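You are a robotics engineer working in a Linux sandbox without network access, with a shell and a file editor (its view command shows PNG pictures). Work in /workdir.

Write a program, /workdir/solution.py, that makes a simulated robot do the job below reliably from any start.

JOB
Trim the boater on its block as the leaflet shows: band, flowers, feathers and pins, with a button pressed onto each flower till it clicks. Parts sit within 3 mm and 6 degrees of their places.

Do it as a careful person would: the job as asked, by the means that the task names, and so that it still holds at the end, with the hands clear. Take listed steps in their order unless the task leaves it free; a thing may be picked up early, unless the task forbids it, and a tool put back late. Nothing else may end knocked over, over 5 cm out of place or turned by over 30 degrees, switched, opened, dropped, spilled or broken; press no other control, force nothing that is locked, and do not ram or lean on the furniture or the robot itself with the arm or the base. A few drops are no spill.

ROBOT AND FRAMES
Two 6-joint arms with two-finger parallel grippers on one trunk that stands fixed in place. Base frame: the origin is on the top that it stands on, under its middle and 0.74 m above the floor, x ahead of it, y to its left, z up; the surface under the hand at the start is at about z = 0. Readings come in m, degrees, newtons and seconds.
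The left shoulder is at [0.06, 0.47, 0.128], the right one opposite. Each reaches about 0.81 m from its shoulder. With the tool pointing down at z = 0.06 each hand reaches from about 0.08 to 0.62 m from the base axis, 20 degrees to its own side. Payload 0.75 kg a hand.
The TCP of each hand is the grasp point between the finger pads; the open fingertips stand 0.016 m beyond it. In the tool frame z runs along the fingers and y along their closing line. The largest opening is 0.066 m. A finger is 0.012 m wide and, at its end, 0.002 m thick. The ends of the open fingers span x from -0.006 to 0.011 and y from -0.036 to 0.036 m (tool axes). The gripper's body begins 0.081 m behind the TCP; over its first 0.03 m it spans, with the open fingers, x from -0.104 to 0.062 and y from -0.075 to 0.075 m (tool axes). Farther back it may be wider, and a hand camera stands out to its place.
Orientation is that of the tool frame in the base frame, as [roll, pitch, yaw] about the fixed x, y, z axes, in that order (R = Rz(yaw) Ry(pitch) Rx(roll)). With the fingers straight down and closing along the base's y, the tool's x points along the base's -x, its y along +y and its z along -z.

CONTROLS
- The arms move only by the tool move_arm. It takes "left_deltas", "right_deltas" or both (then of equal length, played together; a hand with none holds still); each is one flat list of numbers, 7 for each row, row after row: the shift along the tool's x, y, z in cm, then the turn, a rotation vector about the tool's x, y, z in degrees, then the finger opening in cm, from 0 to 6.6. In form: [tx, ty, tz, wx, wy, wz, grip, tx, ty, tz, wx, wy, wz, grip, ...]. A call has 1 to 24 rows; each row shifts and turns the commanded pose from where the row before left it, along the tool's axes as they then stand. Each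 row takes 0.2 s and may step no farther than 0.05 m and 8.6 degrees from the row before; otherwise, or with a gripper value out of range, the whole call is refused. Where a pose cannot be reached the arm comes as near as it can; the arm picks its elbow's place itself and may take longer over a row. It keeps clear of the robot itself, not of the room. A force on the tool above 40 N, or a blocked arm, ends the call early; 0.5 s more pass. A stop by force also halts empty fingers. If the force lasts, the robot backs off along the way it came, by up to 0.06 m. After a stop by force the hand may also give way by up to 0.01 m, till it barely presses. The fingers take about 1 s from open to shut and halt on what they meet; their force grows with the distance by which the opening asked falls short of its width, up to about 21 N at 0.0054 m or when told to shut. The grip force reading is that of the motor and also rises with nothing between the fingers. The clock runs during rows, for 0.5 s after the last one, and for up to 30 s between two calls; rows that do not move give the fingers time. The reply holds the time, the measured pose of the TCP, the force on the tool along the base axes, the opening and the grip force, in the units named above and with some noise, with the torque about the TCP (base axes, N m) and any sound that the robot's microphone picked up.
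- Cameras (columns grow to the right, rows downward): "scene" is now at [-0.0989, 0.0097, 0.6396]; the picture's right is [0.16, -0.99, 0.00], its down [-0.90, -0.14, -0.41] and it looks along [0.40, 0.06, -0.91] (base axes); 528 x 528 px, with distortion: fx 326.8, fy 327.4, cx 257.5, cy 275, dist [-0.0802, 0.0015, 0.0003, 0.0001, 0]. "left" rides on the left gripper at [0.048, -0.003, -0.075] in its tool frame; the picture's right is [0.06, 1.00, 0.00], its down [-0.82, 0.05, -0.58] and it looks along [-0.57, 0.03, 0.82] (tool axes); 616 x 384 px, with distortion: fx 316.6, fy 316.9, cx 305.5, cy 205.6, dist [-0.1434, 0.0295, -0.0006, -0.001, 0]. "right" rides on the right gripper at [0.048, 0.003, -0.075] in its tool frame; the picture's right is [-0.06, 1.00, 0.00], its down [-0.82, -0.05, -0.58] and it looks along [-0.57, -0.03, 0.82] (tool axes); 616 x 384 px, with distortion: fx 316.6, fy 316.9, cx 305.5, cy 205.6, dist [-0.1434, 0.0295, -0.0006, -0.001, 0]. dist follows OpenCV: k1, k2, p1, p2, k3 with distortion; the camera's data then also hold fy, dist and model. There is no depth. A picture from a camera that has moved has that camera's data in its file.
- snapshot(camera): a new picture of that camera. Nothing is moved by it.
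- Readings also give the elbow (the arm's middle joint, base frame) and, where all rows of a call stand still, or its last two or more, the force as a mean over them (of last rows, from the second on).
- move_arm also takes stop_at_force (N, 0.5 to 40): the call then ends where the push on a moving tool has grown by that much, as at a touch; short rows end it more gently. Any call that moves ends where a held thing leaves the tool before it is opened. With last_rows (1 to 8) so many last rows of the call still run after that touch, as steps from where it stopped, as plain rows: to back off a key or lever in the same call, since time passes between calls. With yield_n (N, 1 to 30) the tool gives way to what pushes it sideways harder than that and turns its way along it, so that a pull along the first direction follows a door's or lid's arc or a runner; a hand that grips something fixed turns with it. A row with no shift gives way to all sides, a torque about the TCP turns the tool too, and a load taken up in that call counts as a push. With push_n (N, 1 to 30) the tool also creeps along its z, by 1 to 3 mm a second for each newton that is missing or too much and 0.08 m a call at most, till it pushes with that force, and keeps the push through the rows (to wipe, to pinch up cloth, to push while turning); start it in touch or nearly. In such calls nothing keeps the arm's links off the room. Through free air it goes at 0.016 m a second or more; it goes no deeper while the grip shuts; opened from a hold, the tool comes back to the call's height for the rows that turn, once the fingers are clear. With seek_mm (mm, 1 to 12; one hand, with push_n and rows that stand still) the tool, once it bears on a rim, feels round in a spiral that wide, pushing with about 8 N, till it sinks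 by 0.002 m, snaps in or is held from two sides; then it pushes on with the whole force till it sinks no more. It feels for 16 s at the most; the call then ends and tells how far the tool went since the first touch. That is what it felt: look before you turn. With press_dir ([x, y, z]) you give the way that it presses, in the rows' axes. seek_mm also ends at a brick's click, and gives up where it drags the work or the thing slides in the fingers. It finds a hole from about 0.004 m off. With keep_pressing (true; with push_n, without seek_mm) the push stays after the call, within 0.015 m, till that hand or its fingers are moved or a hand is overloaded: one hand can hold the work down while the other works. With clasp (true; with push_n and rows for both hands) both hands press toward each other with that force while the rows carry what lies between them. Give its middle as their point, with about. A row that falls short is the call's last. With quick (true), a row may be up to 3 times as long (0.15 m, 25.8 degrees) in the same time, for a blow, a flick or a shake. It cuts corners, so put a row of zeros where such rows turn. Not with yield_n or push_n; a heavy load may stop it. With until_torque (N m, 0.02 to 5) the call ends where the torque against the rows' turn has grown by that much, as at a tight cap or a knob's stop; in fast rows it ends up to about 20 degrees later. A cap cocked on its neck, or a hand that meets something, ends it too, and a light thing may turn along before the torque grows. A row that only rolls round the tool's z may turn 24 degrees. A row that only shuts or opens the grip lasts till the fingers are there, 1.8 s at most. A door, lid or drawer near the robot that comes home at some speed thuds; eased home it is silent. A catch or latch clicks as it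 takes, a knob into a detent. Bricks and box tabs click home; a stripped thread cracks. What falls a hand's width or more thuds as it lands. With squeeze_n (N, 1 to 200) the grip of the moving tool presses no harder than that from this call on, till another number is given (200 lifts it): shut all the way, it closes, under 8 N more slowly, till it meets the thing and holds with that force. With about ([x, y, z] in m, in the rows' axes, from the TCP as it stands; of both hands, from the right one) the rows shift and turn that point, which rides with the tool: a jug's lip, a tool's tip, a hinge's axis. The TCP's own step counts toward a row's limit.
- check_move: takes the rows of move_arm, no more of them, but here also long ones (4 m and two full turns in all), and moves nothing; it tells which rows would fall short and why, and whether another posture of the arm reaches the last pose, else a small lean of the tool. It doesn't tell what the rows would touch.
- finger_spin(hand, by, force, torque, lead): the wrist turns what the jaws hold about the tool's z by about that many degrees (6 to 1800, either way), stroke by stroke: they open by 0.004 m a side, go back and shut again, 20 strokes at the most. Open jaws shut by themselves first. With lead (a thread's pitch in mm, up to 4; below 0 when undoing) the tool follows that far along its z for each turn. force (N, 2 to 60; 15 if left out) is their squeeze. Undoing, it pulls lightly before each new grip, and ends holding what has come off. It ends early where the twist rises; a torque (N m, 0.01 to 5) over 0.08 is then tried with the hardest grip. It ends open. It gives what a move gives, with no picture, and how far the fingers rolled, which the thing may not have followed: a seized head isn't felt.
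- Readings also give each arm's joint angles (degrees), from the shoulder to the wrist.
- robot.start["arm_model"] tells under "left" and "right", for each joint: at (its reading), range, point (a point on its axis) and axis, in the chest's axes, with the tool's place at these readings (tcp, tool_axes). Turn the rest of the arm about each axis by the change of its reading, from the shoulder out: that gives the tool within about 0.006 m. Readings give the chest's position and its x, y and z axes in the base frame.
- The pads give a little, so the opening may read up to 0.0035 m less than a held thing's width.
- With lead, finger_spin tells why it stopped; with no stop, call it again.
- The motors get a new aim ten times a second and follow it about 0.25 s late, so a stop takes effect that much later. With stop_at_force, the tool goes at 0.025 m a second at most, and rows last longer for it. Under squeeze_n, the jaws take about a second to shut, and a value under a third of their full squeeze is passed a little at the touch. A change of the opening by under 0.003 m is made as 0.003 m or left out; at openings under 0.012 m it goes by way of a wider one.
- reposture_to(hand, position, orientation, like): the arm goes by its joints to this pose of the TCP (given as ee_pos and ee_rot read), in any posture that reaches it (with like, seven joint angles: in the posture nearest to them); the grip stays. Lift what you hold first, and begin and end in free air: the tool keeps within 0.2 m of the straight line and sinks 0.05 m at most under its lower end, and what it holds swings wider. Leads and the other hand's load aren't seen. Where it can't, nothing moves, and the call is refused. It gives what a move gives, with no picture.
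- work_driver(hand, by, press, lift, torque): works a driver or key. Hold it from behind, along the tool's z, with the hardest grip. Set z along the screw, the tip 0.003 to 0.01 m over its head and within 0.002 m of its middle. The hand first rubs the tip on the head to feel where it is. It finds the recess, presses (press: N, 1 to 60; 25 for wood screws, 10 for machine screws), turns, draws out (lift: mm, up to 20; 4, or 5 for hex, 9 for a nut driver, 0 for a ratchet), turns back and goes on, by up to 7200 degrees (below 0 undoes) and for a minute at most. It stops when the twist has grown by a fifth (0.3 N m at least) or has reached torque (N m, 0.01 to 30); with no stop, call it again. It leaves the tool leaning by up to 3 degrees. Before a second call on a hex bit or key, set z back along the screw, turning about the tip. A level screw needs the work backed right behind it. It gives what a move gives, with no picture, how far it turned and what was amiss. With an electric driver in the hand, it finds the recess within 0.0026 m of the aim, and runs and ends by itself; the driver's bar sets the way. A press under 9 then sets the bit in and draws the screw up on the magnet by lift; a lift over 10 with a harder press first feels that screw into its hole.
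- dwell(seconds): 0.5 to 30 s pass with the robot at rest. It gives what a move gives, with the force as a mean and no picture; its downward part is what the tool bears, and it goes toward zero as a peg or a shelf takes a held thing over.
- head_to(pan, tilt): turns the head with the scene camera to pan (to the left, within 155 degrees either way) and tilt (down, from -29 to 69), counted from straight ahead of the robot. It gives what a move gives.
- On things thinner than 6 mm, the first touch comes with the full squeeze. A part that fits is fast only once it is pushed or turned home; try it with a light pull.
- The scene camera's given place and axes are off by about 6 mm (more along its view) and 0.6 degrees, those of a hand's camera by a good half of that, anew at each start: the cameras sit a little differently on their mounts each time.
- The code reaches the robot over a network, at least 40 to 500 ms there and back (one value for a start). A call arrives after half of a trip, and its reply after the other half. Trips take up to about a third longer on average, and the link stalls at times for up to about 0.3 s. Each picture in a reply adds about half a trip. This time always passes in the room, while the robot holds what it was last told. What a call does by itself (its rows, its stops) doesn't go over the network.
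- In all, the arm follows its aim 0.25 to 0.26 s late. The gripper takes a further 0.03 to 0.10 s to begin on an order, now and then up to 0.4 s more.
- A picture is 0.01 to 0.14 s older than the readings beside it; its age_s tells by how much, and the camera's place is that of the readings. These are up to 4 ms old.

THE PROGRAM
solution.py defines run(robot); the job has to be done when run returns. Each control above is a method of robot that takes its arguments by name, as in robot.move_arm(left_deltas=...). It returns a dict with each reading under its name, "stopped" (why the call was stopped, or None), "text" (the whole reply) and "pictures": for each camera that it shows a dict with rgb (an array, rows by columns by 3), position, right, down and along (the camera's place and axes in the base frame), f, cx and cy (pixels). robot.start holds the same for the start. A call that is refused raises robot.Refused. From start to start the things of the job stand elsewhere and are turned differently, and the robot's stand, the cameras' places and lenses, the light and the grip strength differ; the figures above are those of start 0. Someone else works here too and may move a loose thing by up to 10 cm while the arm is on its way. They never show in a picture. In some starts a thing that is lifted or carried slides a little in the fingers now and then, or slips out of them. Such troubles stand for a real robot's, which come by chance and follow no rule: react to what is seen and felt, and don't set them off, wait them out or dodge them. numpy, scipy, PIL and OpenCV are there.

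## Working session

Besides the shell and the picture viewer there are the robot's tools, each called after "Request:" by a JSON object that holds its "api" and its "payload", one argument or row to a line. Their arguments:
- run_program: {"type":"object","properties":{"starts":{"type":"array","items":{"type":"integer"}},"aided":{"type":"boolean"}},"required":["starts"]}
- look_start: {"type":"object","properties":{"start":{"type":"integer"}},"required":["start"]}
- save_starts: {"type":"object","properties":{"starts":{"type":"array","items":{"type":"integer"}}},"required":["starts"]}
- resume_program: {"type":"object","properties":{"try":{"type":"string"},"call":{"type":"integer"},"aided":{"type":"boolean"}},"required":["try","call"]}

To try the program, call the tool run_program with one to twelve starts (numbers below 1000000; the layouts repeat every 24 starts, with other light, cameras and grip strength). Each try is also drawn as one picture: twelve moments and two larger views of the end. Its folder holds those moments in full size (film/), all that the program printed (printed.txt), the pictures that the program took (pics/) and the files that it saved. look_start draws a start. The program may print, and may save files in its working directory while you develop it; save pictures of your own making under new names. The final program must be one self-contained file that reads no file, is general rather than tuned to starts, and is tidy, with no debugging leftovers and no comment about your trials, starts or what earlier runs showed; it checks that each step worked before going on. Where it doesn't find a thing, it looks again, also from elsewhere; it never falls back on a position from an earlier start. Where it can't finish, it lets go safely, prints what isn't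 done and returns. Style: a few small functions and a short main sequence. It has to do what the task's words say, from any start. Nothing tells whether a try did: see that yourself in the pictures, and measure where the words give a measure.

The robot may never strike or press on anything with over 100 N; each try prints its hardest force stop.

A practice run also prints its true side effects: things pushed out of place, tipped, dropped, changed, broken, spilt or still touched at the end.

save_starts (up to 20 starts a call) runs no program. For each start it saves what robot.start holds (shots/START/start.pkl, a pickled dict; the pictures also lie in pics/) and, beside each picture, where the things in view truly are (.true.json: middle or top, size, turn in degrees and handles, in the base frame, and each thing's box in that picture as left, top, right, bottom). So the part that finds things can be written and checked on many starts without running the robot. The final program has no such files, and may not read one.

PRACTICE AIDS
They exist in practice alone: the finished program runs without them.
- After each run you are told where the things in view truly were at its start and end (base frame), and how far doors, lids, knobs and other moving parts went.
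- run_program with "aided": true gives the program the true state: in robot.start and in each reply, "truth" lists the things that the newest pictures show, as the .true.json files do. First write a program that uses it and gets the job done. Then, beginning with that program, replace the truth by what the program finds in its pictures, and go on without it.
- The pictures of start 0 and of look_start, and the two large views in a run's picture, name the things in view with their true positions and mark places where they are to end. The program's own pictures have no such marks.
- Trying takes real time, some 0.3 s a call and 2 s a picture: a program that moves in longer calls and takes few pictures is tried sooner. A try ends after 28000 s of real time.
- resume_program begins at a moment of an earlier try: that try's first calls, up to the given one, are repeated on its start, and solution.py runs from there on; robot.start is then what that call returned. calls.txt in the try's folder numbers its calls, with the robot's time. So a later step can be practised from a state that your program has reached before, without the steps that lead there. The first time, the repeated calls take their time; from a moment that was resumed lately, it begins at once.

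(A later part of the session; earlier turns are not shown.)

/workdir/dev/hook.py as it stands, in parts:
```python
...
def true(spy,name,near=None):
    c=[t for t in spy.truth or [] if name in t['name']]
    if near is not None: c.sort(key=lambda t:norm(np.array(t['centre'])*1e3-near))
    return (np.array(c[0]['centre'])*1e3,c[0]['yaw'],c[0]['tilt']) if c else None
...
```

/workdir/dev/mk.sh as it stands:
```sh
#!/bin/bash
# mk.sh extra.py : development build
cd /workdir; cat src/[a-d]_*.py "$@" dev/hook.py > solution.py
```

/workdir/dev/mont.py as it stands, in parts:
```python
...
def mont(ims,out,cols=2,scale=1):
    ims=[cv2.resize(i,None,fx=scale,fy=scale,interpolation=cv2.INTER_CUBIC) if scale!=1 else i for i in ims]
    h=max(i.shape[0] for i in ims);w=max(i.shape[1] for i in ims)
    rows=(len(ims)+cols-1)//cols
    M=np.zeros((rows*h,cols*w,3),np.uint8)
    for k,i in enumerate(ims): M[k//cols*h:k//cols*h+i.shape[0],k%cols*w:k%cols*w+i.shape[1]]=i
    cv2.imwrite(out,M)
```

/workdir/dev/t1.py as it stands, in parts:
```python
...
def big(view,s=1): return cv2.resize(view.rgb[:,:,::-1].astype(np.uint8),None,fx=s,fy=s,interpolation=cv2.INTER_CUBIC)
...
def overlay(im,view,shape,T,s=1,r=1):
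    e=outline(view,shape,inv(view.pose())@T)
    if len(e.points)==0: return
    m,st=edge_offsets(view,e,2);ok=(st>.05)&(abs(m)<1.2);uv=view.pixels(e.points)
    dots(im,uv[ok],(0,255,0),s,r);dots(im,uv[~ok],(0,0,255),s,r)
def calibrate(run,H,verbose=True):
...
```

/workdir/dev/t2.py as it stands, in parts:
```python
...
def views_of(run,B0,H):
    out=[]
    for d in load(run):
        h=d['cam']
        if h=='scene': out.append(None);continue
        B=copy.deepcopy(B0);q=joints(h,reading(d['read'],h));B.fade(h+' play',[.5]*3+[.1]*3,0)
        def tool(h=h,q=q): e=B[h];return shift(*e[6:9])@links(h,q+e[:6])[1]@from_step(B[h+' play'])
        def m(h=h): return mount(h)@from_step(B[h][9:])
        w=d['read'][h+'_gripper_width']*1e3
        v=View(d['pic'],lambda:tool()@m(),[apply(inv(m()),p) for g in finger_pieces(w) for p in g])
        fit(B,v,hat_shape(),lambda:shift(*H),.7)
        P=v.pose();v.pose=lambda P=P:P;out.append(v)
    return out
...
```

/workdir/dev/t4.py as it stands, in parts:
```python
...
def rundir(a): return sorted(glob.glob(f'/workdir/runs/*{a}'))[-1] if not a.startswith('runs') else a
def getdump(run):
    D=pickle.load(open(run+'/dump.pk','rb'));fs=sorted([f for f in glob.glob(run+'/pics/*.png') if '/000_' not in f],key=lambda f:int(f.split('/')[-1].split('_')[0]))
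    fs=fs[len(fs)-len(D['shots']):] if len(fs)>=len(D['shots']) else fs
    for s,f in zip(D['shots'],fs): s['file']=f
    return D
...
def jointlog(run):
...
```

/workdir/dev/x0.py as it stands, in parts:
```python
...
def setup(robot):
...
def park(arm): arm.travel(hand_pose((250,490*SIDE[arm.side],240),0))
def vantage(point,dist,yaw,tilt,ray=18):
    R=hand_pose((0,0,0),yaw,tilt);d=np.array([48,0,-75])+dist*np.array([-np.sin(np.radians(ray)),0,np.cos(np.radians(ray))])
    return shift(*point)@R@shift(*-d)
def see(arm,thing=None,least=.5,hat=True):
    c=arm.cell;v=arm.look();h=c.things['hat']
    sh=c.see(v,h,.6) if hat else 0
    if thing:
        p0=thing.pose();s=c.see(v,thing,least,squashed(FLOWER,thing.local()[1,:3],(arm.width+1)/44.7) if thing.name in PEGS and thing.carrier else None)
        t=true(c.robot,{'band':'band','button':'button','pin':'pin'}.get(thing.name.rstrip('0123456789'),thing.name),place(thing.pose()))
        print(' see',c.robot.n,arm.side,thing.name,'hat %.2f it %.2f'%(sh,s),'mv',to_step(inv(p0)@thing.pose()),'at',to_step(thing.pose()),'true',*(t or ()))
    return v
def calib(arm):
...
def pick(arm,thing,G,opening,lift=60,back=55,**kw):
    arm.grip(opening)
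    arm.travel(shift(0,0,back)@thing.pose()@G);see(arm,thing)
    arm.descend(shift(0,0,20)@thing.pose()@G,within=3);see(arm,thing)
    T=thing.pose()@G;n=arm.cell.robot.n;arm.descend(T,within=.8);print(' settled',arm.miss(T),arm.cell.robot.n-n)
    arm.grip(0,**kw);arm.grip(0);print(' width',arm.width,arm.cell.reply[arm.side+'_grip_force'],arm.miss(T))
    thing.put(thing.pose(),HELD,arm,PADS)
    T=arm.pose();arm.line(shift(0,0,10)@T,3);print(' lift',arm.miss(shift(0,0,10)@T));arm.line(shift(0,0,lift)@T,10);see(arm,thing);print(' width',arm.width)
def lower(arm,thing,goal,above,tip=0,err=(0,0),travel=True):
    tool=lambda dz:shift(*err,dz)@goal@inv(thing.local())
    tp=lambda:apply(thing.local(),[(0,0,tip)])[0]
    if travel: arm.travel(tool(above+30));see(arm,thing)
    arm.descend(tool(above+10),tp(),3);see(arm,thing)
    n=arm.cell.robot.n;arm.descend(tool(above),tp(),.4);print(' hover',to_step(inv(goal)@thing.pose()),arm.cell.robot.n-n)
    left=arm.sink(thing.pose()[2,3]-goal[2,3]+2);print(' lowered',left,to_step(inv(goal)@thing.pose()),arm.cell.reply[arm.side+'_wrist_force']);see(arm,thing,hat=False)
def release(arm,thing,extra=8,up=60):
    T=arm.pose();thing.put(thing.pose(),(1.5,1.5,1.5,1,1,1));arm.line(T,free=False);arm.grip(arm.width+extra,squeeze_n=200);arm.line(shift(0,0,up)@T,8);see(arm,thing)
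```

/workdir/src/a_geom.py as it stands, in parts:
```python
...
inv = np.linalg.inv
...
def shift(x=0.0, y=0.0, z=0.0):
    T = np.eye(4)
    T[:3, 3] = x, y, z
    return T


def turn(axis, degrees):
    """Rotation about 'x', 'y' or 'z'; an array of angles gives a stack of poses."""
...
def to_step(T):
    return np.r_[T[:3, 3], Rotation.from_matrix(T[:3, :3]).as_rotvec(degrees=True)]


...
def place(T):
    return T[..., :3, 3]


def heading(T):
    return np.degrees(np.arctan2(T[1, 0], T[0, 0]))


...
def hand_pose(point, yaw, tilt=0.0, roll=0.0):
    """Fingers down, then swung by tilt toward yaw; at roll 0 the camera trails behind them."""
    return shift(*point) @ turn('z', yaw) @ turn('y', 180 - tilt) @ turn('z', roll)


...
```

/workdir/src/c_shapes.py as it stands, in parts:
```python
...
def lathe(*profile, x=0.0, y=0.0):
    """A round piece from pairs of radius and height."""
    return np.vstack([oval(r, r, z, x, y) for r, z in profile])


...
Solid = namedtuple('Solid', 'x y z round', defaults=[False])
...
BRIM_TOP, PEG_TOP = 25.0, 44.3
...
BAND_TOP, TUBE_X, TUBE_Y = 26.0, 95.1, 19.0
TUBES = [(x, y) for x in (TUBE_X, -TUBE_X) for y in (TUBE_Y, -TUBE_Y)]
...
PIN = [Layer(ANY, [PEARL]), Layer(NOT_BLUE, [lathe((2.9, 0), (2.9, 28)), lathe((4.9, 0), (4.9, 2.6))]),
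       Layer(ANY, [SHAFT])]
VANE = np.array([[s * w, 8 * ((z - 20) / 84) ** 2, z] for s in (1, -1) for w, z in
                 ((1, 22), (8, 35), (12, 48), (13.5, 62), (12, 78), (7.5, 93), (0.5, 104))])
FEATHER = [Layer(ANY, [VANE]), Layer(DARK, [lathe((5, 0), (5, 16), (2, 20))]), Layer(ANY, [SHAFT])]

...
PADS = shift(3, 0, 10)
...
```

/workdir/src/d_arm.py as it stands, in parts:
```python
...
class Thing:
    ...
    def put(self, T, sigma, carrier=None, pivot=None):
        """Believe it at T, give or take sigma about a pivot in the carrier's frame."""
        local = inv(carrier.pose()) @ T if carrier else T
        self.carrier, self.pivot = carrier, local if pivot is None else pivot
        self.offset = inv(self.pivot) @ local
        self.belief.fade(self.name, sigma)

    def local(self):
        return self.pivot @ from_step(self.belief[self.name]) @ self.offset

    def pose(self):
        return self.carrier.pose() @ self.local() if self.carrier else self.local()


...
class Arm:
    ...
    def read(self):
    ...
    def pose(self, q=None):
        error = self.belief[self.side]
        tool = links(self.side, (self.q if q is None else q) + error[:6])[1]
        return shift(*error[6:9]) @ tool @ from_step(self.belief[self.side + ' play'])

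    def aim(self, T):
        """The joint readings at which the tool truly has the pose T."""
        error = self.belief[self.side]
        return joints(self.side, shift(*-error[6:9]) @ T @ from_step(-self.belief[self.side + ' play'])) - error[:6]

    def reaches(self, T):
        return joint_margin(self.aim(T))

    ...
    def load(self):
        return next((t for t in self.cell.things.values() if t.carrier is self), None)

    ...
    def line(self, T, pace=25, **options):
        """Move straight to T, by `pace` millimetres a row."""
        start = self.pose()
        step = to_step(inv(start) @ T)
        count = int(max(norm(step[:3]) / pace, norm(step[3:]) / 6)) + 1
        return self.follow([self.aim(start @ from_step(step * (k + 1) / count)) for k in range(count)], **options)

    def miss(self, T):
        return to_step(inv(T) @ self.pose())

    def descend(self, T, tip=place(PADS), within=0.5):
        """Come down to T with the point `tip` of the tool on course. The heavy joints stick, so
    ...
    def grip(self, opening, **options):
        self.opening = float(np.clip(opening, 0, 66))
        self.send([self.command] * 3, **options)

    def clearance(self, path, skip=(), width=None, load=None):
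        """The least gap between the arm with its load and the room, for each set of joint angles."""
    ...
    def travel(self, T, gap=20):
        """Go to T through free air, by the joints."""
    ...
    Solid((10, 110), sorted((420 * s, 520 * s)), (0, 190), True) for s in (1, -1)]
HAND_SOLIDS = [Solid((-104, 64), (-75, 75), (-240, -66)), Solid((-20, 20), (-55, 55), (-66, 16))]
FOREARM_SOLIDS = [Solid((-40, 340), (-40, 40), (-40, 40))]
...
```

```bash
cd /workdir && ls runs/005_start0/pics | tr '\n' ' '; ls pics; cat dev/mont.py; python3 - <<'E'
import json
for t in json.load(open('shots/0/pics/000_scene.true.json'))[:40] if isinstance(json.load(open('shots/0/pics/000_scene.true.json')),list) else json.load(open('shots/0/pics/000_scene.true.json')).items(): print(t)
E
```

```text
000_left.json 000_left.png 000_right.json 000_right.png 000_scene.json 000_scene.png 005_right.json 005_right.png 007_right.json 007_right.png 009_right.json 009_right.png 012_right.json 012_right.png 015_right.json 015_right.png 018_right.json 018_right.png 020_right.json 020_right.png 024_right.json 024_right.png 026_right.json 026_right.png 028_right.json 028_right.png 033_right.json 033_right.png 036_right.json 036_right.png 039_left.json 039_left.png 043_left.json 043_left.png 047_left.json 047_left.png 050_left.json 050_left.png 052_left.json 052_left.png 056_left.json 056_left.png 058_left.json 058_left.png a.png
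b.png
c.png
m0.png
m1.png
import cv2,numpy as np,sys
def mont(ims,out,cols=2,scale=1):
    ims=[cv2.resize(i,None,fx=scale,fy=scale,interpolation=cv2.INTER_CUBIC) if scale!=1 else i for i in ims]
    h=max(i.shape[0] for i in ims);w=max(i.shape[1] for i in ims)
    rows=(len(ims)+cols-1)//cols
    M=np.zeros((rows*h,cols*w,3),np.uint8)
    for k,i in enumerate(ims): M[k//cols*h:k//cols*h+i.shape[0],k%cols*w:k%cols*w+i.shape[1]]=i
    cv2.imwrite(out,M)
('time_s', 0.0)
('things', [{'name': 'navy hat band', 'centre': [0.162, 0.279, 0.013], 'size': [0.209, 0.148, 0.026], 'yaw': -178.0, 'tilt': 0, 'foot_top_z': [0.0, 0.026], 'box': [116, 218, 189, 313]}, {'name': 'green feather', 'centre': [0.352, 0.391, 0.07], 'size': [0.027, 0.013, 0.125], 'yaw': -83.0, 'tilt': 0, 'foot_top_z': [0.007, 0.132], 'box': [111, 149, 132, 185]}, {'name': 'pearl hat pin', 'centre': [0.362, 0.292, 0.038], 'size': [0.015, 0.015, 0.063], 'yaw': -83.0, 'tilt': 0, 'foot_top_z': [0.007, 0.07], 'box': [163, 172, 173, 187]}, {'name': 'purple feather', 'centre': [0.358, 0.341, 0.07], 'size': [0.027, 0.013, 0.125], 'yaw': -83.0, 'tilt': 0, 'foot_top_z': [0.007, 0.132], 'box': [134, 149, 153, 186]}, {'name': 'pearl hat pin', 'centre': [0.368, 0.242, 0.038], 'size': [0.015, 0.015, 0.063], 'yaw': -83.0, 'tilt': 0, 'foot_top_z': [0.007, 0.07], 'box': [185, 173, 193, 187]}, {'name': 'red felt flower', 'centre': [0.157, -0.089, 0.006], 'size': [0.046, 0.044, 0.011], 'yaw': -156.0, 'tilt': 0, 'foot_top_z': [0.0, 0.011], 'box': [311, 284, 334, 305]}, {'name': 'yellow felt flower', 'centre': [0.096, 0.114, 0.006], 'size': [0.046, 0.044, 0.011], 'yaw': -107.0, 'tilt': 0, 'foot_top_z': [0.0, 0.011], 'box': [210, 296, 233, 318]}, {'name': 'pink felt flower', 'centre': [0.046, -0.182, 0.006], 'size': [0.046, 0.044, 0.011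], 'yaw': -106.0, 'tilt': 0, 'foot_top_z': [0.0, 0.011], 'box': [353, 342, 377, 367]}, {'name': 'blue felt flower', 'centre': [0.196, -0.249, 0.006], 'size': [0.046, 0.044, 0.011], 'yaw': 85.0, 'tilt': 0, 'foot_top_z': [0.0, 0.011], 'box': [388, 279, 410, 299]}, {'name': 'gilt press button', 'centre': [0.227, -0.194, 0.007], 'size': [0.018, 0.018, 0.014], 'yaw': 107.0, 'tilt': 0, 'foot_top_z': [0.0, 0.014], 'box': [369, 266, 378, 276]}, {'name': 'gilt press button', 'centre': [0.267, -0.234, 0.007], 'size': [0.018, 0.018, 0.014], 'yaw': -24.0, 'tilt': 0, 'foot_top_z': [0.0, 0.014], 'box': [388, 254, 397, 262]}, {'name': 'gilt press button', 'centre': [0.379, -0.23, 0.007], 'size': [0.018, 0.018, 0.014], 'yaw': 63.0, 'tilt': 0, 'foot_top_z': [0.0, 0.014], 'box': [385, 211, 394, 220]}, {'name': 'gilt press button', 'centre': [0.291, -0.19, 0.007], 'size': [0.018, 0.018, 0.014], 'yaw': 103.0, 'tilt': 0, 'foot_top_z': [0.0, 0.014], 'box': [368, 241, 377, 250]}, {'name': 'plain boater', 'centre': [0.292, 0.02, 0.055], 'size': [0.274, 0.254, 0.066], 'yaw': -90.0, 'tilt': 0, 'foot_top_z': [0.022, 0.088], 'box': [218, 181, 343, 280]}, {'name': 'leaflet', 'centre': [0.537, -0.153, 0.133], 'size': [0.42, 0.193, 0.265], 'yaw': -92.0, 'tilt': 0, 'foot_top_z': [0.0, 0.265], 'box': [273, 34, 507, 207]}, {'name': 'feather holder', 'centre': [0.359, 0.316, 0.014], 'size': [0.2, 0.05, 0.028], 'yaw': -83.0, 'tilt': 0, 'foot_top_z': [0.0, 0.028], 'box': [117, 175, 205, 203]}])
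```

```bash
cd /workdir && python3 - <<'E'
import sys;sys.path.append('dev')
from mont import *
mont([cv2.imread(f'runs/005_start0/pics/{n}.png') for n in ('005_right','007_right','050_left','052_left','056_left','058_left')],'pics/a.png',2)
E
```

```text
(no output)
```

View /workdir/pics/a.png

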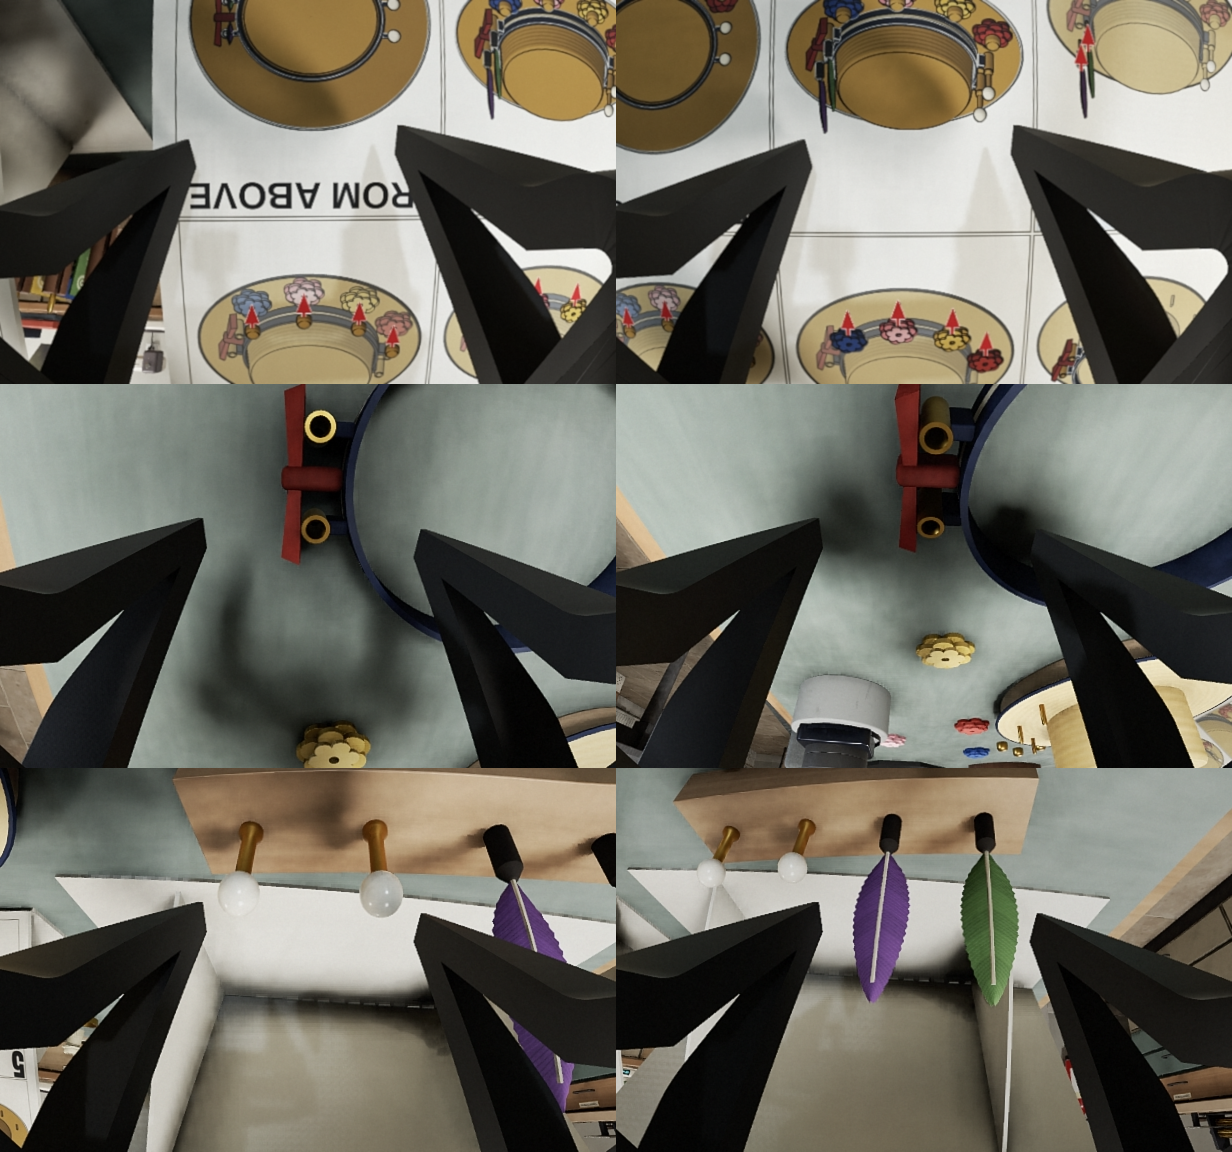

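```bash
cd /workdir && sed -i "s/View(d\['pic'\]/View(h,d['pic']/" dev/t1.py dev/t2.py && cat > /tmp/q.py <<'E'
exec(open('/workdir/dev/t2.py').read().split("if __name__=='__main__':\n    B,V")[0])
B,V=calibrate('runs/006_start0',(292,20,0),False)
V5=views_of('runs/005_start0',B,(292,20,0))
print(len(V5))
H=shift(359,316,0)@turn('z',-83)
ims=[]
for v in V5[-2:]:
    im=big(v,3)
    for x in (-75,-25): overlay(im,v,FEATHER,H@shift(x,0,28),3,1.5)
    for x in (75,25): overlay(im,v,PIN,H@shift(x,0,28),3,1.5)
    ims.append(im[0:760,600:1848] if v is V5[-2] else im[0:760,150:1398])
mont(ims,'pics/a.png',1)
E
python3 /tmp/q.py
```

```text
19
```

View /workdir/pics/a.png

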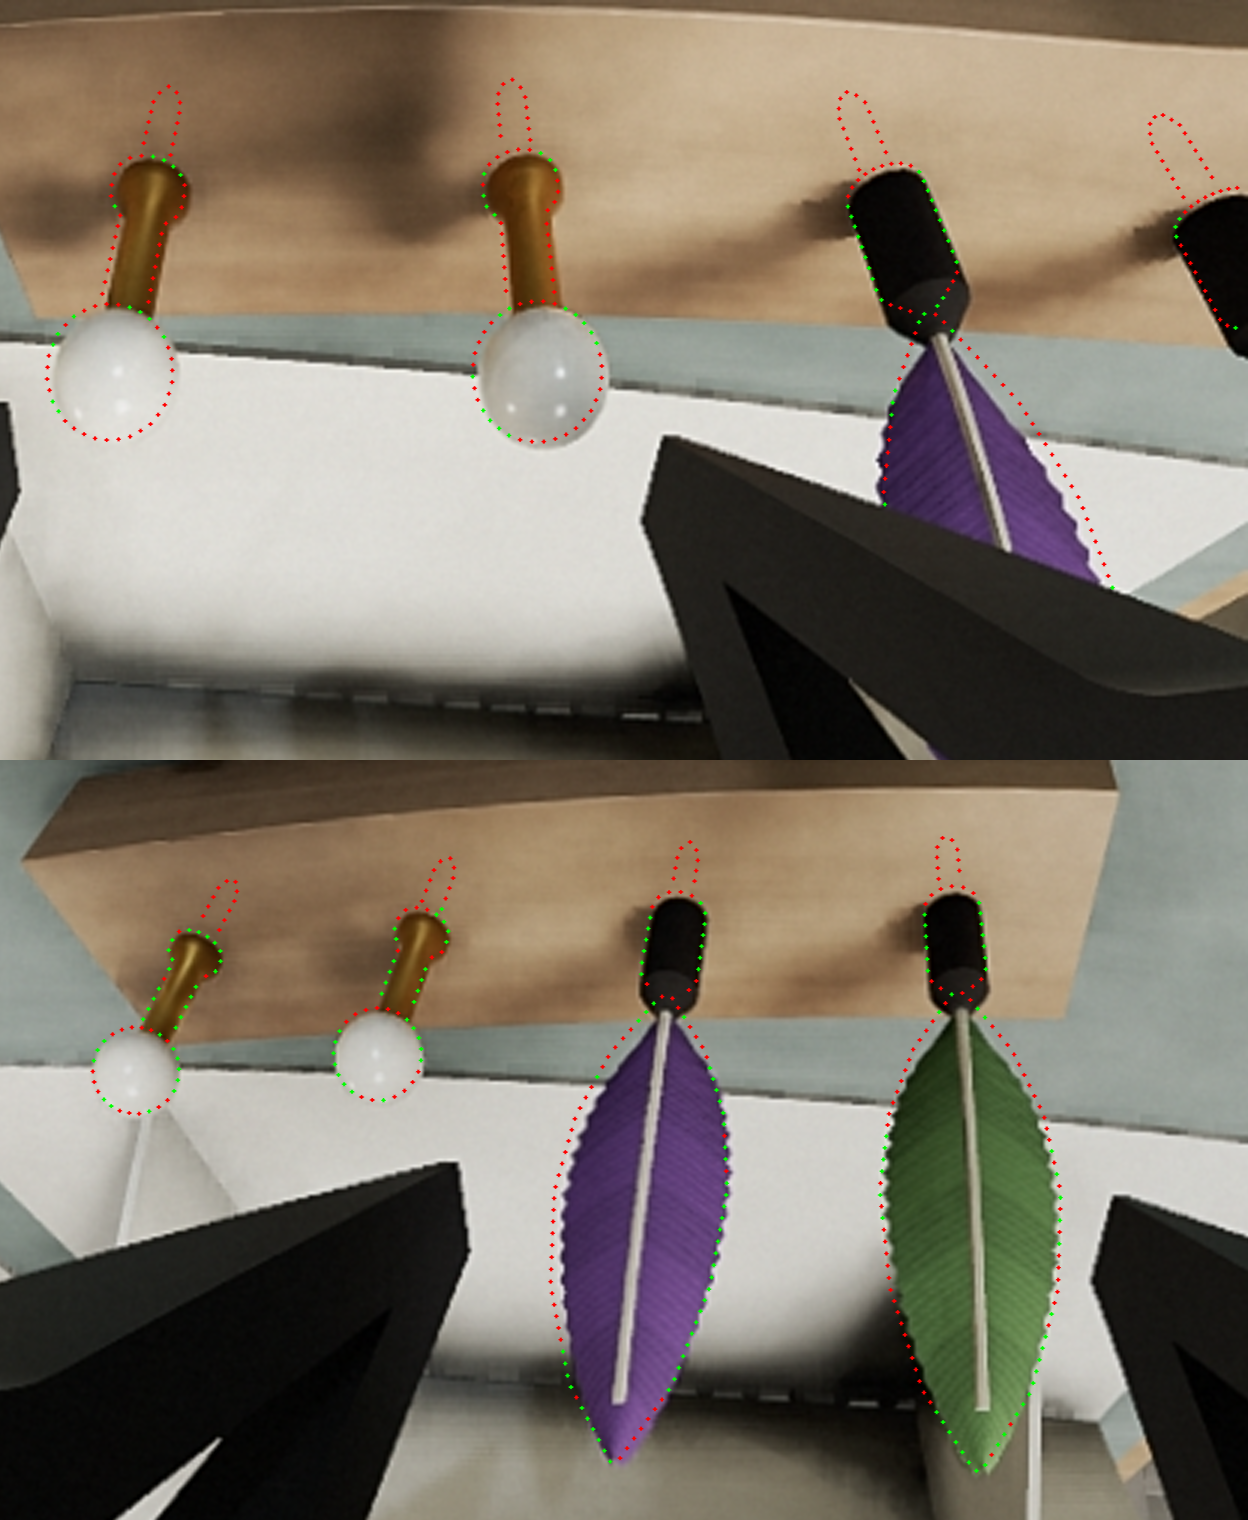

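```bash
cd /workdir && python3 - <<'E'
p='src/c_shapes.py';s=open(p).read()
s=s.replace("((1, 22), (8, 35), (12, 48), (13.5, 62), (12, 78), (7.5, 93), (0.5, 104))","((1, 25), (7.5, 37), (11.3, 49), (12.8, 62), (11.5, 78), (7.2, 93), (0.5, 104))")
s=s.replace("lathe((5, 0), (5, 16), (2, 20))","lathe((5, 0), (5, 20.5), (3, 24))")
open(p,'w').write(s)
E
cat > dev/x1.py <<'E'

def vt(p,yaw,tilt=0,roll=0): return hand_pose(p,yaw,tilt,roll)@inv(PADS)
def pick2(arm,thing,G,opening,lift=45,back=55,**kw):
    arm.grip(opening)
    T=lambda:thing.pose()@G
    print('clear',arm.clearance(arm.aim(T()),(thing,)),arm.reaches(T()))
    arm.travel(shift(0,0,15)@T()@shift(0,0,-back));see(arm,thing)
    arm.line(shift(0,0,8)@T()@shift(0,0,-22),8);see(arm,thing)
    arm.line(shift(0,0,6)@T(),5);arm.descend(T(),within=.8);print(' settled',arm.miss(T()))
    arm.grip(0,**kw);arm.grip(0);print(' width',arm.width,arm.cell.reply[arm.side+'_grip_force'],arm.miss(T()),arm.cell.reply[arm.side+'_wrist_force'])
    other=thing.carrier
    thing.put(thing.pose(),(1.5,0.7,1.5,2,4,2),arm,PADS)
    if other:
        see(arm,thing);other.grip(30,squeeze_n=200);see(other,thing);other.line(other.pose()@shift(0,0,-70),8)
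    else:
        T=arm.pose();arm.line(shift(0,0,25)@T,3);arm.line(shift(0,0,lift)@T,10)
    see(arm,thing);print(' width',arm.width)
def run(robot):
    c=setup(robot);L,R=c.arms['left'],c.arms['right'];th=c.things;hat=th['hat'].pose()
    park(L);calib(R);park(R);calib(L)
    band=th['band'];G=shift(-TUBE_X,0,8)@hand_pose((0,0,0),0)@shift(-3,0,-16)
    pick(L,band,G,64,100)
    goal=hat@shift(0,0,BRIM_TOP)@turn('z',-90)
    lower(L,band,goal,66);release(L,band,12,90)
    for name,tube,G in (('pin2',2,vt((0,0,33),0,10)),('pin1',3,vt((0,0,16),0,40))):
        p=th[name];G=turn('z',-10-heading(p.pose()))@G
        pick2(L,p,G,34,45)
        if name=='pin2':
            L.travel(vt((250,120,150),-20));see(L,p)
            for y in (60,110): R.travel(vantage(place(p.pose()),130,y,60,15));see(R,p)
            park(R)
        goal=band.pose()@shift(*TUBES[tube],BAND_TOP)@turn('z',heading(p.pose()@inv(turn('z',heading(band.pose())))))
        lower(L,p,goal,24,-21);release(L,p,14,50)
    for name,tube in (('purple',0),('green',1)):
        f=th[name]
        if name=='purple': pick2(L,f,vt((0,0,12),90,50),26);H=shift(230,60,150)@turn('z',-150);GR=vt((0,3,65),180)
        else: pick2(L,f,vt((0,3,65),180,0),24,back=60,squeeze_n=10);H=shift(230,40,130)@turn('z',-20);GR=vt((0,0,12),90,45)
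        L.travel(H@inv(f.local()));see(L,f)
        for y in (40,110): R.travel(vantage(place(f.pose())+[0,0,35],170,y,60,15));see(R,f)
        pick2(R,f,GR,26,back=60,squeeze_n=200)
        L.travel(vantage(place(f.pose())+[0,0,35],170,-90,60,15));see(L,f)
        park(L)
        goal=band.pose()@shift(*TUBES[tube],BAND_TOP)@turn('z',90)
        lower(R,f,goal,24,-21);release(R,f,14,70);park(R)
    for y in (0,80): R.travel(vantage(place(hat)+[0,-60,70],250,y,40,15));see(R,band)
E
dev/mk.sh dev/x0.py dev/x1.py
```

```text
(no output)
```

Request:
{"api": "run_program", "payload": {
  "starts": [0],
  "aided": true
}}

```text
start 0: the program ran to its end; ended at 129 s after 87 calls; force stops 0; side effects: ht pin1 is still touched; picture: runs/012_start0/film.png
truly, at the start (base frame, m): navy hat band middle [0.162, 0.279, 0.013], turned -178.0 degrees; green feather middle [0.352, 0.391, 0.07], turned -83.0 degrees; pearl hat pin middle [0.362, 0.292, 0.038], turned -83.0 degrees; purple feather middle [0.358, 0.341, 0.07], turned -83.0 degrees; pearl hat pin middle [0.368, 0.242, 0.038], turned -83.0 degrees; red felt flower middle [0.157, -0.089, 0.006], turned -156.0 degrees; yellow felt flower middle [0.096, 0.114, 0.006], turned -107.0 degrees; pink felt flower middle [0.046, -0.182, 0.006], turned -106.0 degrees; blue felt flower middle [0.196, -0.249, 0.006], turned 85.0 degrees; gilt press button middle [0.227, -0.194, 0.007], turned 107.0 degrees; gilt press button middle [0.267, -0.234, 0.007], turned -24.0 degrees; gilt press button middle [0.379, -0.23, 0.007], turned 63.0 degrees; gilt press button middle [0.291, -0.19, 0.007], turned 103.0 degrees; plain boater middle [0.292, 0.02, 0.055], turned -90.0 degrees; leaflet middle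 [0.537, -0.153, 0.133], turned -92.0 degrees; feather holder middle [0.359, 0.316, 0.014], turned -83.0 degrees
truly, at the end (base frame, m): navy hat band middle [0.292, 0.016, 0.038], turned -88.0 degrees; green feather middle [0.352, 0.391, 0.07], turned -83.0 degrees; pearl hat pin middle [0.362, 0.292, 0.038], turned -83.0 degrees; purple feather middle [0.358, 0.342, 0.07], turned -83.0 degrees; pearl hat pin middle [0.244, 0.124, 0.127], turned -94.0 degrees; red felt flower middle [0.157, -0.089, 0.006], turned -156.0 degrees; yellow felt flower middle [0.096, 0.114, 0.006], turned -107.0 degrees; pink felt flower middle [0.046, -0.182, 0.006], turned -106.0 degrees; blue felt flower middle [0.196, -0.249, 0.006], turned 85.0 degrees; gilt press button middle [0.227, -0.194, 0.007], turned 107.0 degrees; gilt press button middle [0.267, -0.234, 0.007], turned -24.0 degrees; gilt press button middle [0.379, -0.23, 0.007], turned 63.0 degrees; plain boater middle [0.292, 0.02, 0.055], turned -91.0 degrees; feather holder middle [0.359, 0.317, 0.014], turned -83.0 degrees; leaflet middle [0.526, 0.31, 0.133], turned 90.0 degrees; leaflet middle [0.537, -0.153, 0.133], turned -92.0 degrees
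     0.    -0.  -178.2] true [162. 279.  13.] -178.0 0
 see 23 left band hat 0.00 it 0.83 mv [-0.1 -0.   0.  -0.   0.   0. ] at [ 166.7  278.8   -0.     0.    -0.  -178.2] true [162. 279.  13.] -178.0 0
 settled [-0.5  0.1  0.6 -0.   0.1 -0.3] 4
 width 48.2 20.4 [-0.5  0.2  1.3 -0.1  0.4 -0.3]
 lift [ 1.6  1.2 -1.7 -0.3  0.8  0. ]
 see 32 left band hat 0.97 it 0.81 mv [ 0.1  0.2 -0.4 -0.1  0.   0. ] at [ 165.4  277.1   98.3   -0.    -0.3 -178.2] true [162. 278. 112.] -178.0 0
 width 48.2
 see 34 left band hat 0.97 it 0.79 mv [-0. -0. -0.  0.  0. -0.] at [293.   24.7 117.3   0.4   0.8 -89.9] true [293.  22. 131.] -90.0 1
 see 39 left band hat 0.97 it 0.78 mv [-0. -0. -0.  0.  0. -0.] at [292.2  20.8  99.1   0.8   0.6 -90. ] true [292.  18. 113.] -90.0 1
 hover [ 0.2 -0.1 66.1  0.1  0.7 -0.1] 5
 lowered 1.3516291245430665 [-0.3  0.4 -0.4  0.3  0.6 -0.3] [0.7, -1.2, 3.6]
 see 63 left band hat 0.00 it 0.77 mv [-0. -0.  0.  0. -0. -0.] at [292.4  20.3  24.6   0.7   0.2 -90.3] true [292.  17.  38.] -90.0 0
 see 67 left band hat 0.94 it 0.82 mv [ 1.  -1.2  0.4  0.4 -0.5  2.6] at [291.3  19.3  25.    0.6  -0.4 -87.7] true [292.  16.  38.] -88.0 0
clear [6.6] 39.38373387255715
 see 70 left pin2 hat 1.00 it 1.00 mv [ 0.5 -0.4  0.  -0.  -0.  -0. ] at [367.8 241.   28.   -0.1   0.  -83. ] true [368. 242.  38.] -83.0 0
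 see 72 left pin2 hat 0.00 it 1.00 mv [ 0.  -0.   0.1  0.1  0.1  0. ] at [367.8 241.   28.1   0.    0.  -83. ] true [368. 242.  38.] -83.0 0
 settled [-0.7 -0.3 -0.2  0.1  0.  -0.2]
 width 13.5 21.2 [-1.2 -0.5 -0.   0.2 -0.1 -0.2] [0.4, -0.1, 6.6]
 see 80 left pin2 hat 0.00 it 0.96 mv [-0.3 -0.1  0.5 -0.   1.5  0.3] at [366.8 240.6  74.1   0.9   1.4 -82.8] true [367. 241.  84.] -83.0 1
 width 13.5
 see 82 left pin2 hat 0.99 it 0.91 mv [-0.   0.  -0.   0.   0.1  0. ] at [240.9 124.7 116.   -3.5  11.4 -92.1] true [244. 125. 126.] -94.0 10
 see 87 right pin2 hat 0.00 it 0.92 mv [-0.  -0.1  0.   0.1 -0.  -0.1] at [241.2 123.4 116.4  -3.5  11.1 -92.1] true [244. 124. 127.] -94.0 10
Traceback (most recent call last):
  File "solution.py", line 850, in run
    try: _run(spy)
         ~~~~^^^^^
  File "solution.py", line 793, in run
    for y in (60,110): R.travel(vantage(place(p.pose()),130,y,60,15));see(R,p)
                       ~~~~~~~~^^^^^^^^^^^^^^^^^^^^^^^^^^^^^^^^^^^^^^
  File "solution.py", line 619, in travel
    raise Trouble(f'the {self.side} arm finds no free way')
<run_path>.Trouble: the right arm finds no free way
calls 87 pictures 18 time 128.3
```

```bash
cd /workdir && cat > dev/t5.py <<'E'
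exec(open('/workdir/dev/t4.py').read().split("if __name__")[0])
run=rundir(sys.argv[1]);a,b=int(sys.argv[2]),int(sys.argv[3]);names=sys.argv[4:]
D=getdump(run);J={(j[0]):j for j in jointlog(run)}
np.set_printoptions(precision=1,suppress=True,linewidth=220)
for n,name,kw,r in D['log']:
    if a<=n<=b:
        tr=' '.join(f"{t['name'][-8:]} {np.array(t['centre'])*1e3} {t['yaw']} {t['tilt']}" for t in r.get('truth') or [] if any(x in t['name'] for x in names))
        if n in J:
            h=J[n][1];print(n,h[0],J[n][6],'p',np.array(r[h+'_ee_pos'])*1e3,'w %.1f'%(r[h+'_gripper_width']*1e3),'F',r[h+'_wrist_force'],'cmd-q',J[n][4],{k:v for k,v in kw.items() if 'deltas' not in k} or '',tr)
        else: print(n,name,tr)
E
python3 dev/t5.py 012_start0 39 67 band boater; python3 dev/t4.py 012_start0 39,63,67,80,82,87 2
```

```text
39 snapshot hat band [292.  18. 113.] -90.0 1 n boater [292.  20.  55.] -90.0 0
40 l 3 p [292.7 110.5 119.5] w 48.2 F [0.6, 0.3, 2.6] cmd-q [ 0.1  0.   0.8 -0.4 -0.7  0.3]  hat band [293.  17. 109.] -90.0 1 n boater [292.  20.  55.] -90.0 0
41 l 2 p [291.8 110.2 116. ] w 48.2 F [1.1, -1.4, 2.4] cmd-q [ 0.   0.   0.5 -0.2 -0.4  0.3]  hat band [292.  17. 106.] -90.0 1 n boater [292.  20.  55.] -90.0 0
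42 l 2 p [291.7 110.5 115. ] w 48.2 F [0.8, -2.2, 3.3] cmd-q [ 0.   0.1  0.4  0.1 -0.5  0.2]  hat band [291.  17. 105.] -90.0 1 n boater [292.  20.  55.] -90.0 0
43 l 2 p [292.2 109.7 114.7] w 48.2 F [0.0, -2.5, 3.2] cmd-q [ 0.1  0.1  0.4  0.2 -0.4  0.2]  hat band [292.  16. 105.] -90.0 1 n boater [292.  20.  55.] -90.0 0
44 l 2 p [292.6 110.1 114.6] w 48.2 F [-0.6, 0.8, 1.1] cmd-q [ 0.1  0.1  0.5  0.2 -0.4  0.1]  hat band [292.  16. 105.] -90.0 1 n boater [292.  20.  55.] -90.0 0
45 l 3 p [293.4 109.9 112. ] w 48.2 F [0.5, -0.8, 3.0] cmd-q [ 0.1  0.2  0.7 -0.  -0.5  0.1]  hat band [293.  16. 102.] -90.0 1 n boater [292.  20.  55.] -90.0 0
46 l 4 p [293.3 110.5 108.2] w 48.2 F [-0.2, -1.7, 3.6] cmd-q [ 0.   0.3  0.5 -0.1 -0.5  0.2]  hat band [293.  17.  98.] -90.0 1 n boater [292.  20.  55.] -90.0 0
47 l 4 p [293.5 110.4 104.6] w 48.2 F [1.2, -1.1, 3.0] cmd-q [ 0.   0.2  0.6 -0.2 -0.5  0.1]  hat band [293.  17.  95.] -90.0 1 n boater [292.  20.  55.] -90.0 0
48 l 4 p [293.1 110.9  99.6] w 48.2 F [0.9, -0.4, 2.4] cmd-q [ 0.   0.3  0.3 -0.2 -0.3  0.3]  hat band [293.  17.  90.] -90.0 1 n boater [292.  20.  55.] -90.0 0
49 l 4 p [293.3 110.6  96.6] w 48.2 F [0.8, -1.2, 3.4] cmd-q [ 0.   0.2  0.6 -0.3 -0.6  0.3]  hat band [293.  17.  87.] -90.0 1 n boater [292.  20.  55.] -90.0 0
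50 l 4 p [293.  110.8  92.9] w 48.2 F [-0.6, -0.2, 3.1] cmd-q [ 0.   0.3  0.4 -0.2 -0.5  0. ]  hat band [292.  17.  83.] -90.0 1 n boater [292.  20.  55.] -90.0 0
51 l 4 p [293.4 110.   89.3] w 48.2 F [1.6, -0.9, 3.8] cmd-q [ 0.   0.2  0.7 -0.2 -0.6 -0.2]  hat band [292.  16.  79.] -90.0 1 n boater [292.  20.  55.] -90.0 0
52 l 4 p [293.  110.4  85.6] w 48.2 F [0.5, -1.8, 4.8] cmd-q [ 0.   0.2  0.7 -0.1 -0.7 -0.3]  hat band [292.  17.  75.] -90.0 1 n boater [292.  20.  55.] -90.0 0
53 l 4 p [293.2 110.1  81.9] w 48.2 F [0.6, -1.1, 4.0] cmd-q [ 0.   0.1  0.8 -0.1 -0.8 -0.3]  hat band [292.  17.  72.] -90.0 1 n boater [292.  20.  55.] -90.0 0
54 l 4 p [292.8 110.7  76.6] w 48.2 F [0.7, -1.5, 3.1] cmd-q [ 0.   0.1  0.5 -0.1 -0.5 -0.2]  hat band [292.  17.  66.] -90.0 1 n boater [292.  20.  55.] -90.0 0
55 l 3 p [292.5 111.   73. ] w 48.2 F [0.8, -1.3, 3.3] cmd-q [ 0.   0.3  0.3 -0.1 -0.4 -0.3]  hat band [292.  17.  63.] -90.0 1 n boater [292.  20.  55.] -90.0 0
56 l 3 p [292.8 110.5  70. ] w 48.2 F [0.6, -1.7, 3.7] cmd-q [ 0.   0.2  0.5 -0.1 -0.5 -0.3]  hat band [292.  17.  60.] -90.0 1 n boater [292.  20.  55.] -90.0 0
57 l 4 p [293.2 110.   66.2] w 48.2 F [0.9, -0.8, 3.6] cmd-q [ 0.   0.1  0.7 -0.1 -0.6 -0.3]  hat band [292.  16.  56.] -90.0 1 n boater [292.  20.  55.] -90.0 0
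58 l 4 p [292.7 110.7  61.6] w 48.2 F [0.7, 0.0, 2.7] cmd-q [-0.   0.1  0.5 -0.1 -0.6 -0.3]  hat band [292.  17.  51.] -90.0 1 n boater [292.  20.  55.] -90.0 0
59 l 3 p [292.3 111.1  58.7] w 48.2 F [0.8, -1.8, 3.6] cmd-q [ 0.   0.4  0.3 -0.1 -0.5 -0.2]  hat band [291.  17.  49.] -90.0 1 n boater [292.  21.  55.] -90.0 0
60 l 4 p [292.7 110.8  55.2] w 48.2 F [0.3, 0.0, 2.9] cmd-q [ 0.   0.3  0.5 -0.1 -0.6 -0.2]  hat band [292.  17.  45.] -90.0 1 n boater [292.  21.  55.] -90.0 0
61 l 4 p [292.8 110.7  51. ] w 48.2 F [1.6, -1.7, 3.8] cmd-q [-0.   0.2  0.6 -0.1 -0.7 -0.2]  hat band [292.  17.  41.] -90.0 1 n boater [292.  21.  55.] -90.0 0
62 l 4 p [293.  110.6  47.7] w 48.2 F [0.7, -1.2, 3.6] cmd-q [-0.   0.4  0.3 -0.1 -0.3 -0.2]  hat band [292.  17.  38.] -90.0 0 n boater [292.  21.  55.] -90.0 0
63 snapshot hat band [292.  17.  38.] -90.0 0 n boater [292.  21.  55.] -90.0 0
64 l 2 p [293.1 110.6  47.2] w 48.2 F [0.6, -2.5, 3.4] cmd-q [ 0.1  0.   0.5 -0.1 -0.5  0.1]  hat band [292.  17.  38.] -90.0 0 n boater [292.  21.  55.] -90.0 0
65 l 3 p [293.4 111.2  46.6] w 60.1 F [-0.3, -0.9, 2.6] cmd-q [ 0.1  0.   0.4 -0.3 -0.3  0.2] {'squeeze_n': 200} hat band [291.  14.  46.] -87.0 5 n boater [292.  20.  55.] -91.0 0
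66 l 13 p [294.  110.3 137.5] w 60.1 F [0.5, -2.3, -5.4] cmd-q [ 0.1 -1.2 -0.5 -0.2  0.2 -0.1]  hat band [292.  16.  38.] -88.0 0 n boater [292.  20.  55.] -91.0 0
67 snapshot hat band [292.  16.  38.] -88.0 0 n boater [292.  20.  55.] -91.0 0
```

View /workdir/pics/a.png

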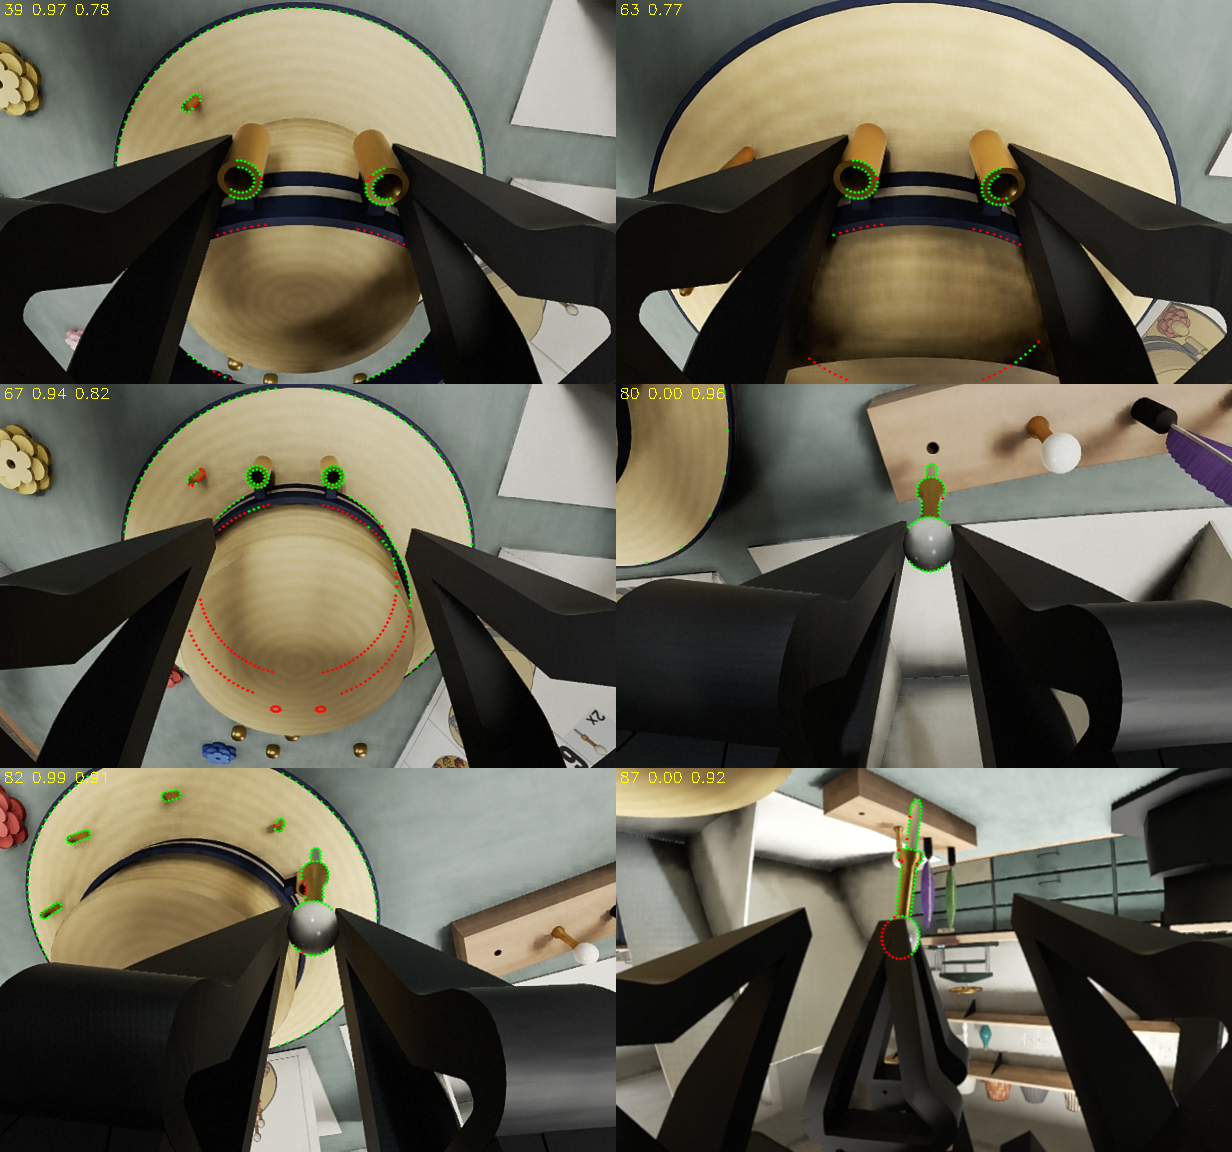

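```bash
cd /workdir && python3 - <<'E'
p='dev/x1.py';s=open(p).read()
a=s.index("        if name=='pin2':");b=s.index("        goal=band.pose()@shift(*TUBES[tube],BAND_TOP)@turn('z',heading(p")
s=s[:a]+s[b:]
s=s.replace("lower(L,band,goal,66);release","lower(L,band,shift(0,0,2)@goal,64);release")
s=s.replace("for y in (40,110): R.travel(vantage(place(f.pose())+[0,0,35],170,y,60,15));see(R,f)","for y in (60,100): R.travel(vantage(place(f.pose())+[0,0,25],210,y,60,15),8);see(R,f)")
s=s.replace("arm.travel(shift(0,0,15)@T()@shift(0,0,-back))","arm.travel(shift(0,0,15)@T()@shift(0,0,-back),8)")
s=s.replace("170,-90,60,15));see(L,f)","210,-80,60,15),8);see(L,f)").replace("        park(L)\n","        L.travel(hand_pose((250,490,240),0),8)\n")
open(p,'w').write(s)
p='dev/x0.py';s=open(p).read()
s=s.replace("T=arm.pose();thing.put(thing.pose(),(1.5,1.5,1.5,1,1,1));arm.line(T,free=False);","T=arm.pose();thing.put(thing.pose(),(1.5,1.5,1.5,1,1,1));")
s=s.replace("'mv',to_step(inv(p0)@thing.pose()),","")
open(p,'w').write(s)
p='src/d_arm.py';s=open(p).read()
s=s.replace("HAND_SOLIDS = [Solid((-104, 64), (-75, 75), (-240, -66)), Solid((-20, 20), (-55, 55), (-66, 16))]","HAND_SOLIDS = [Solid((-104, 64), (-38, 38), (-140, -66)), Solid((-35, 35), (-75, 75), (-111, -81)),\n               Solid((-35, 35), (-35, 35), (-240, -16)), Solid((-10, 12), (-15, 15), (-16, 16))]")
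open(p,'w').write(s)
E
dev/mk.sh dev/x0.py dev/x1.py
```

```text
(no output)
```

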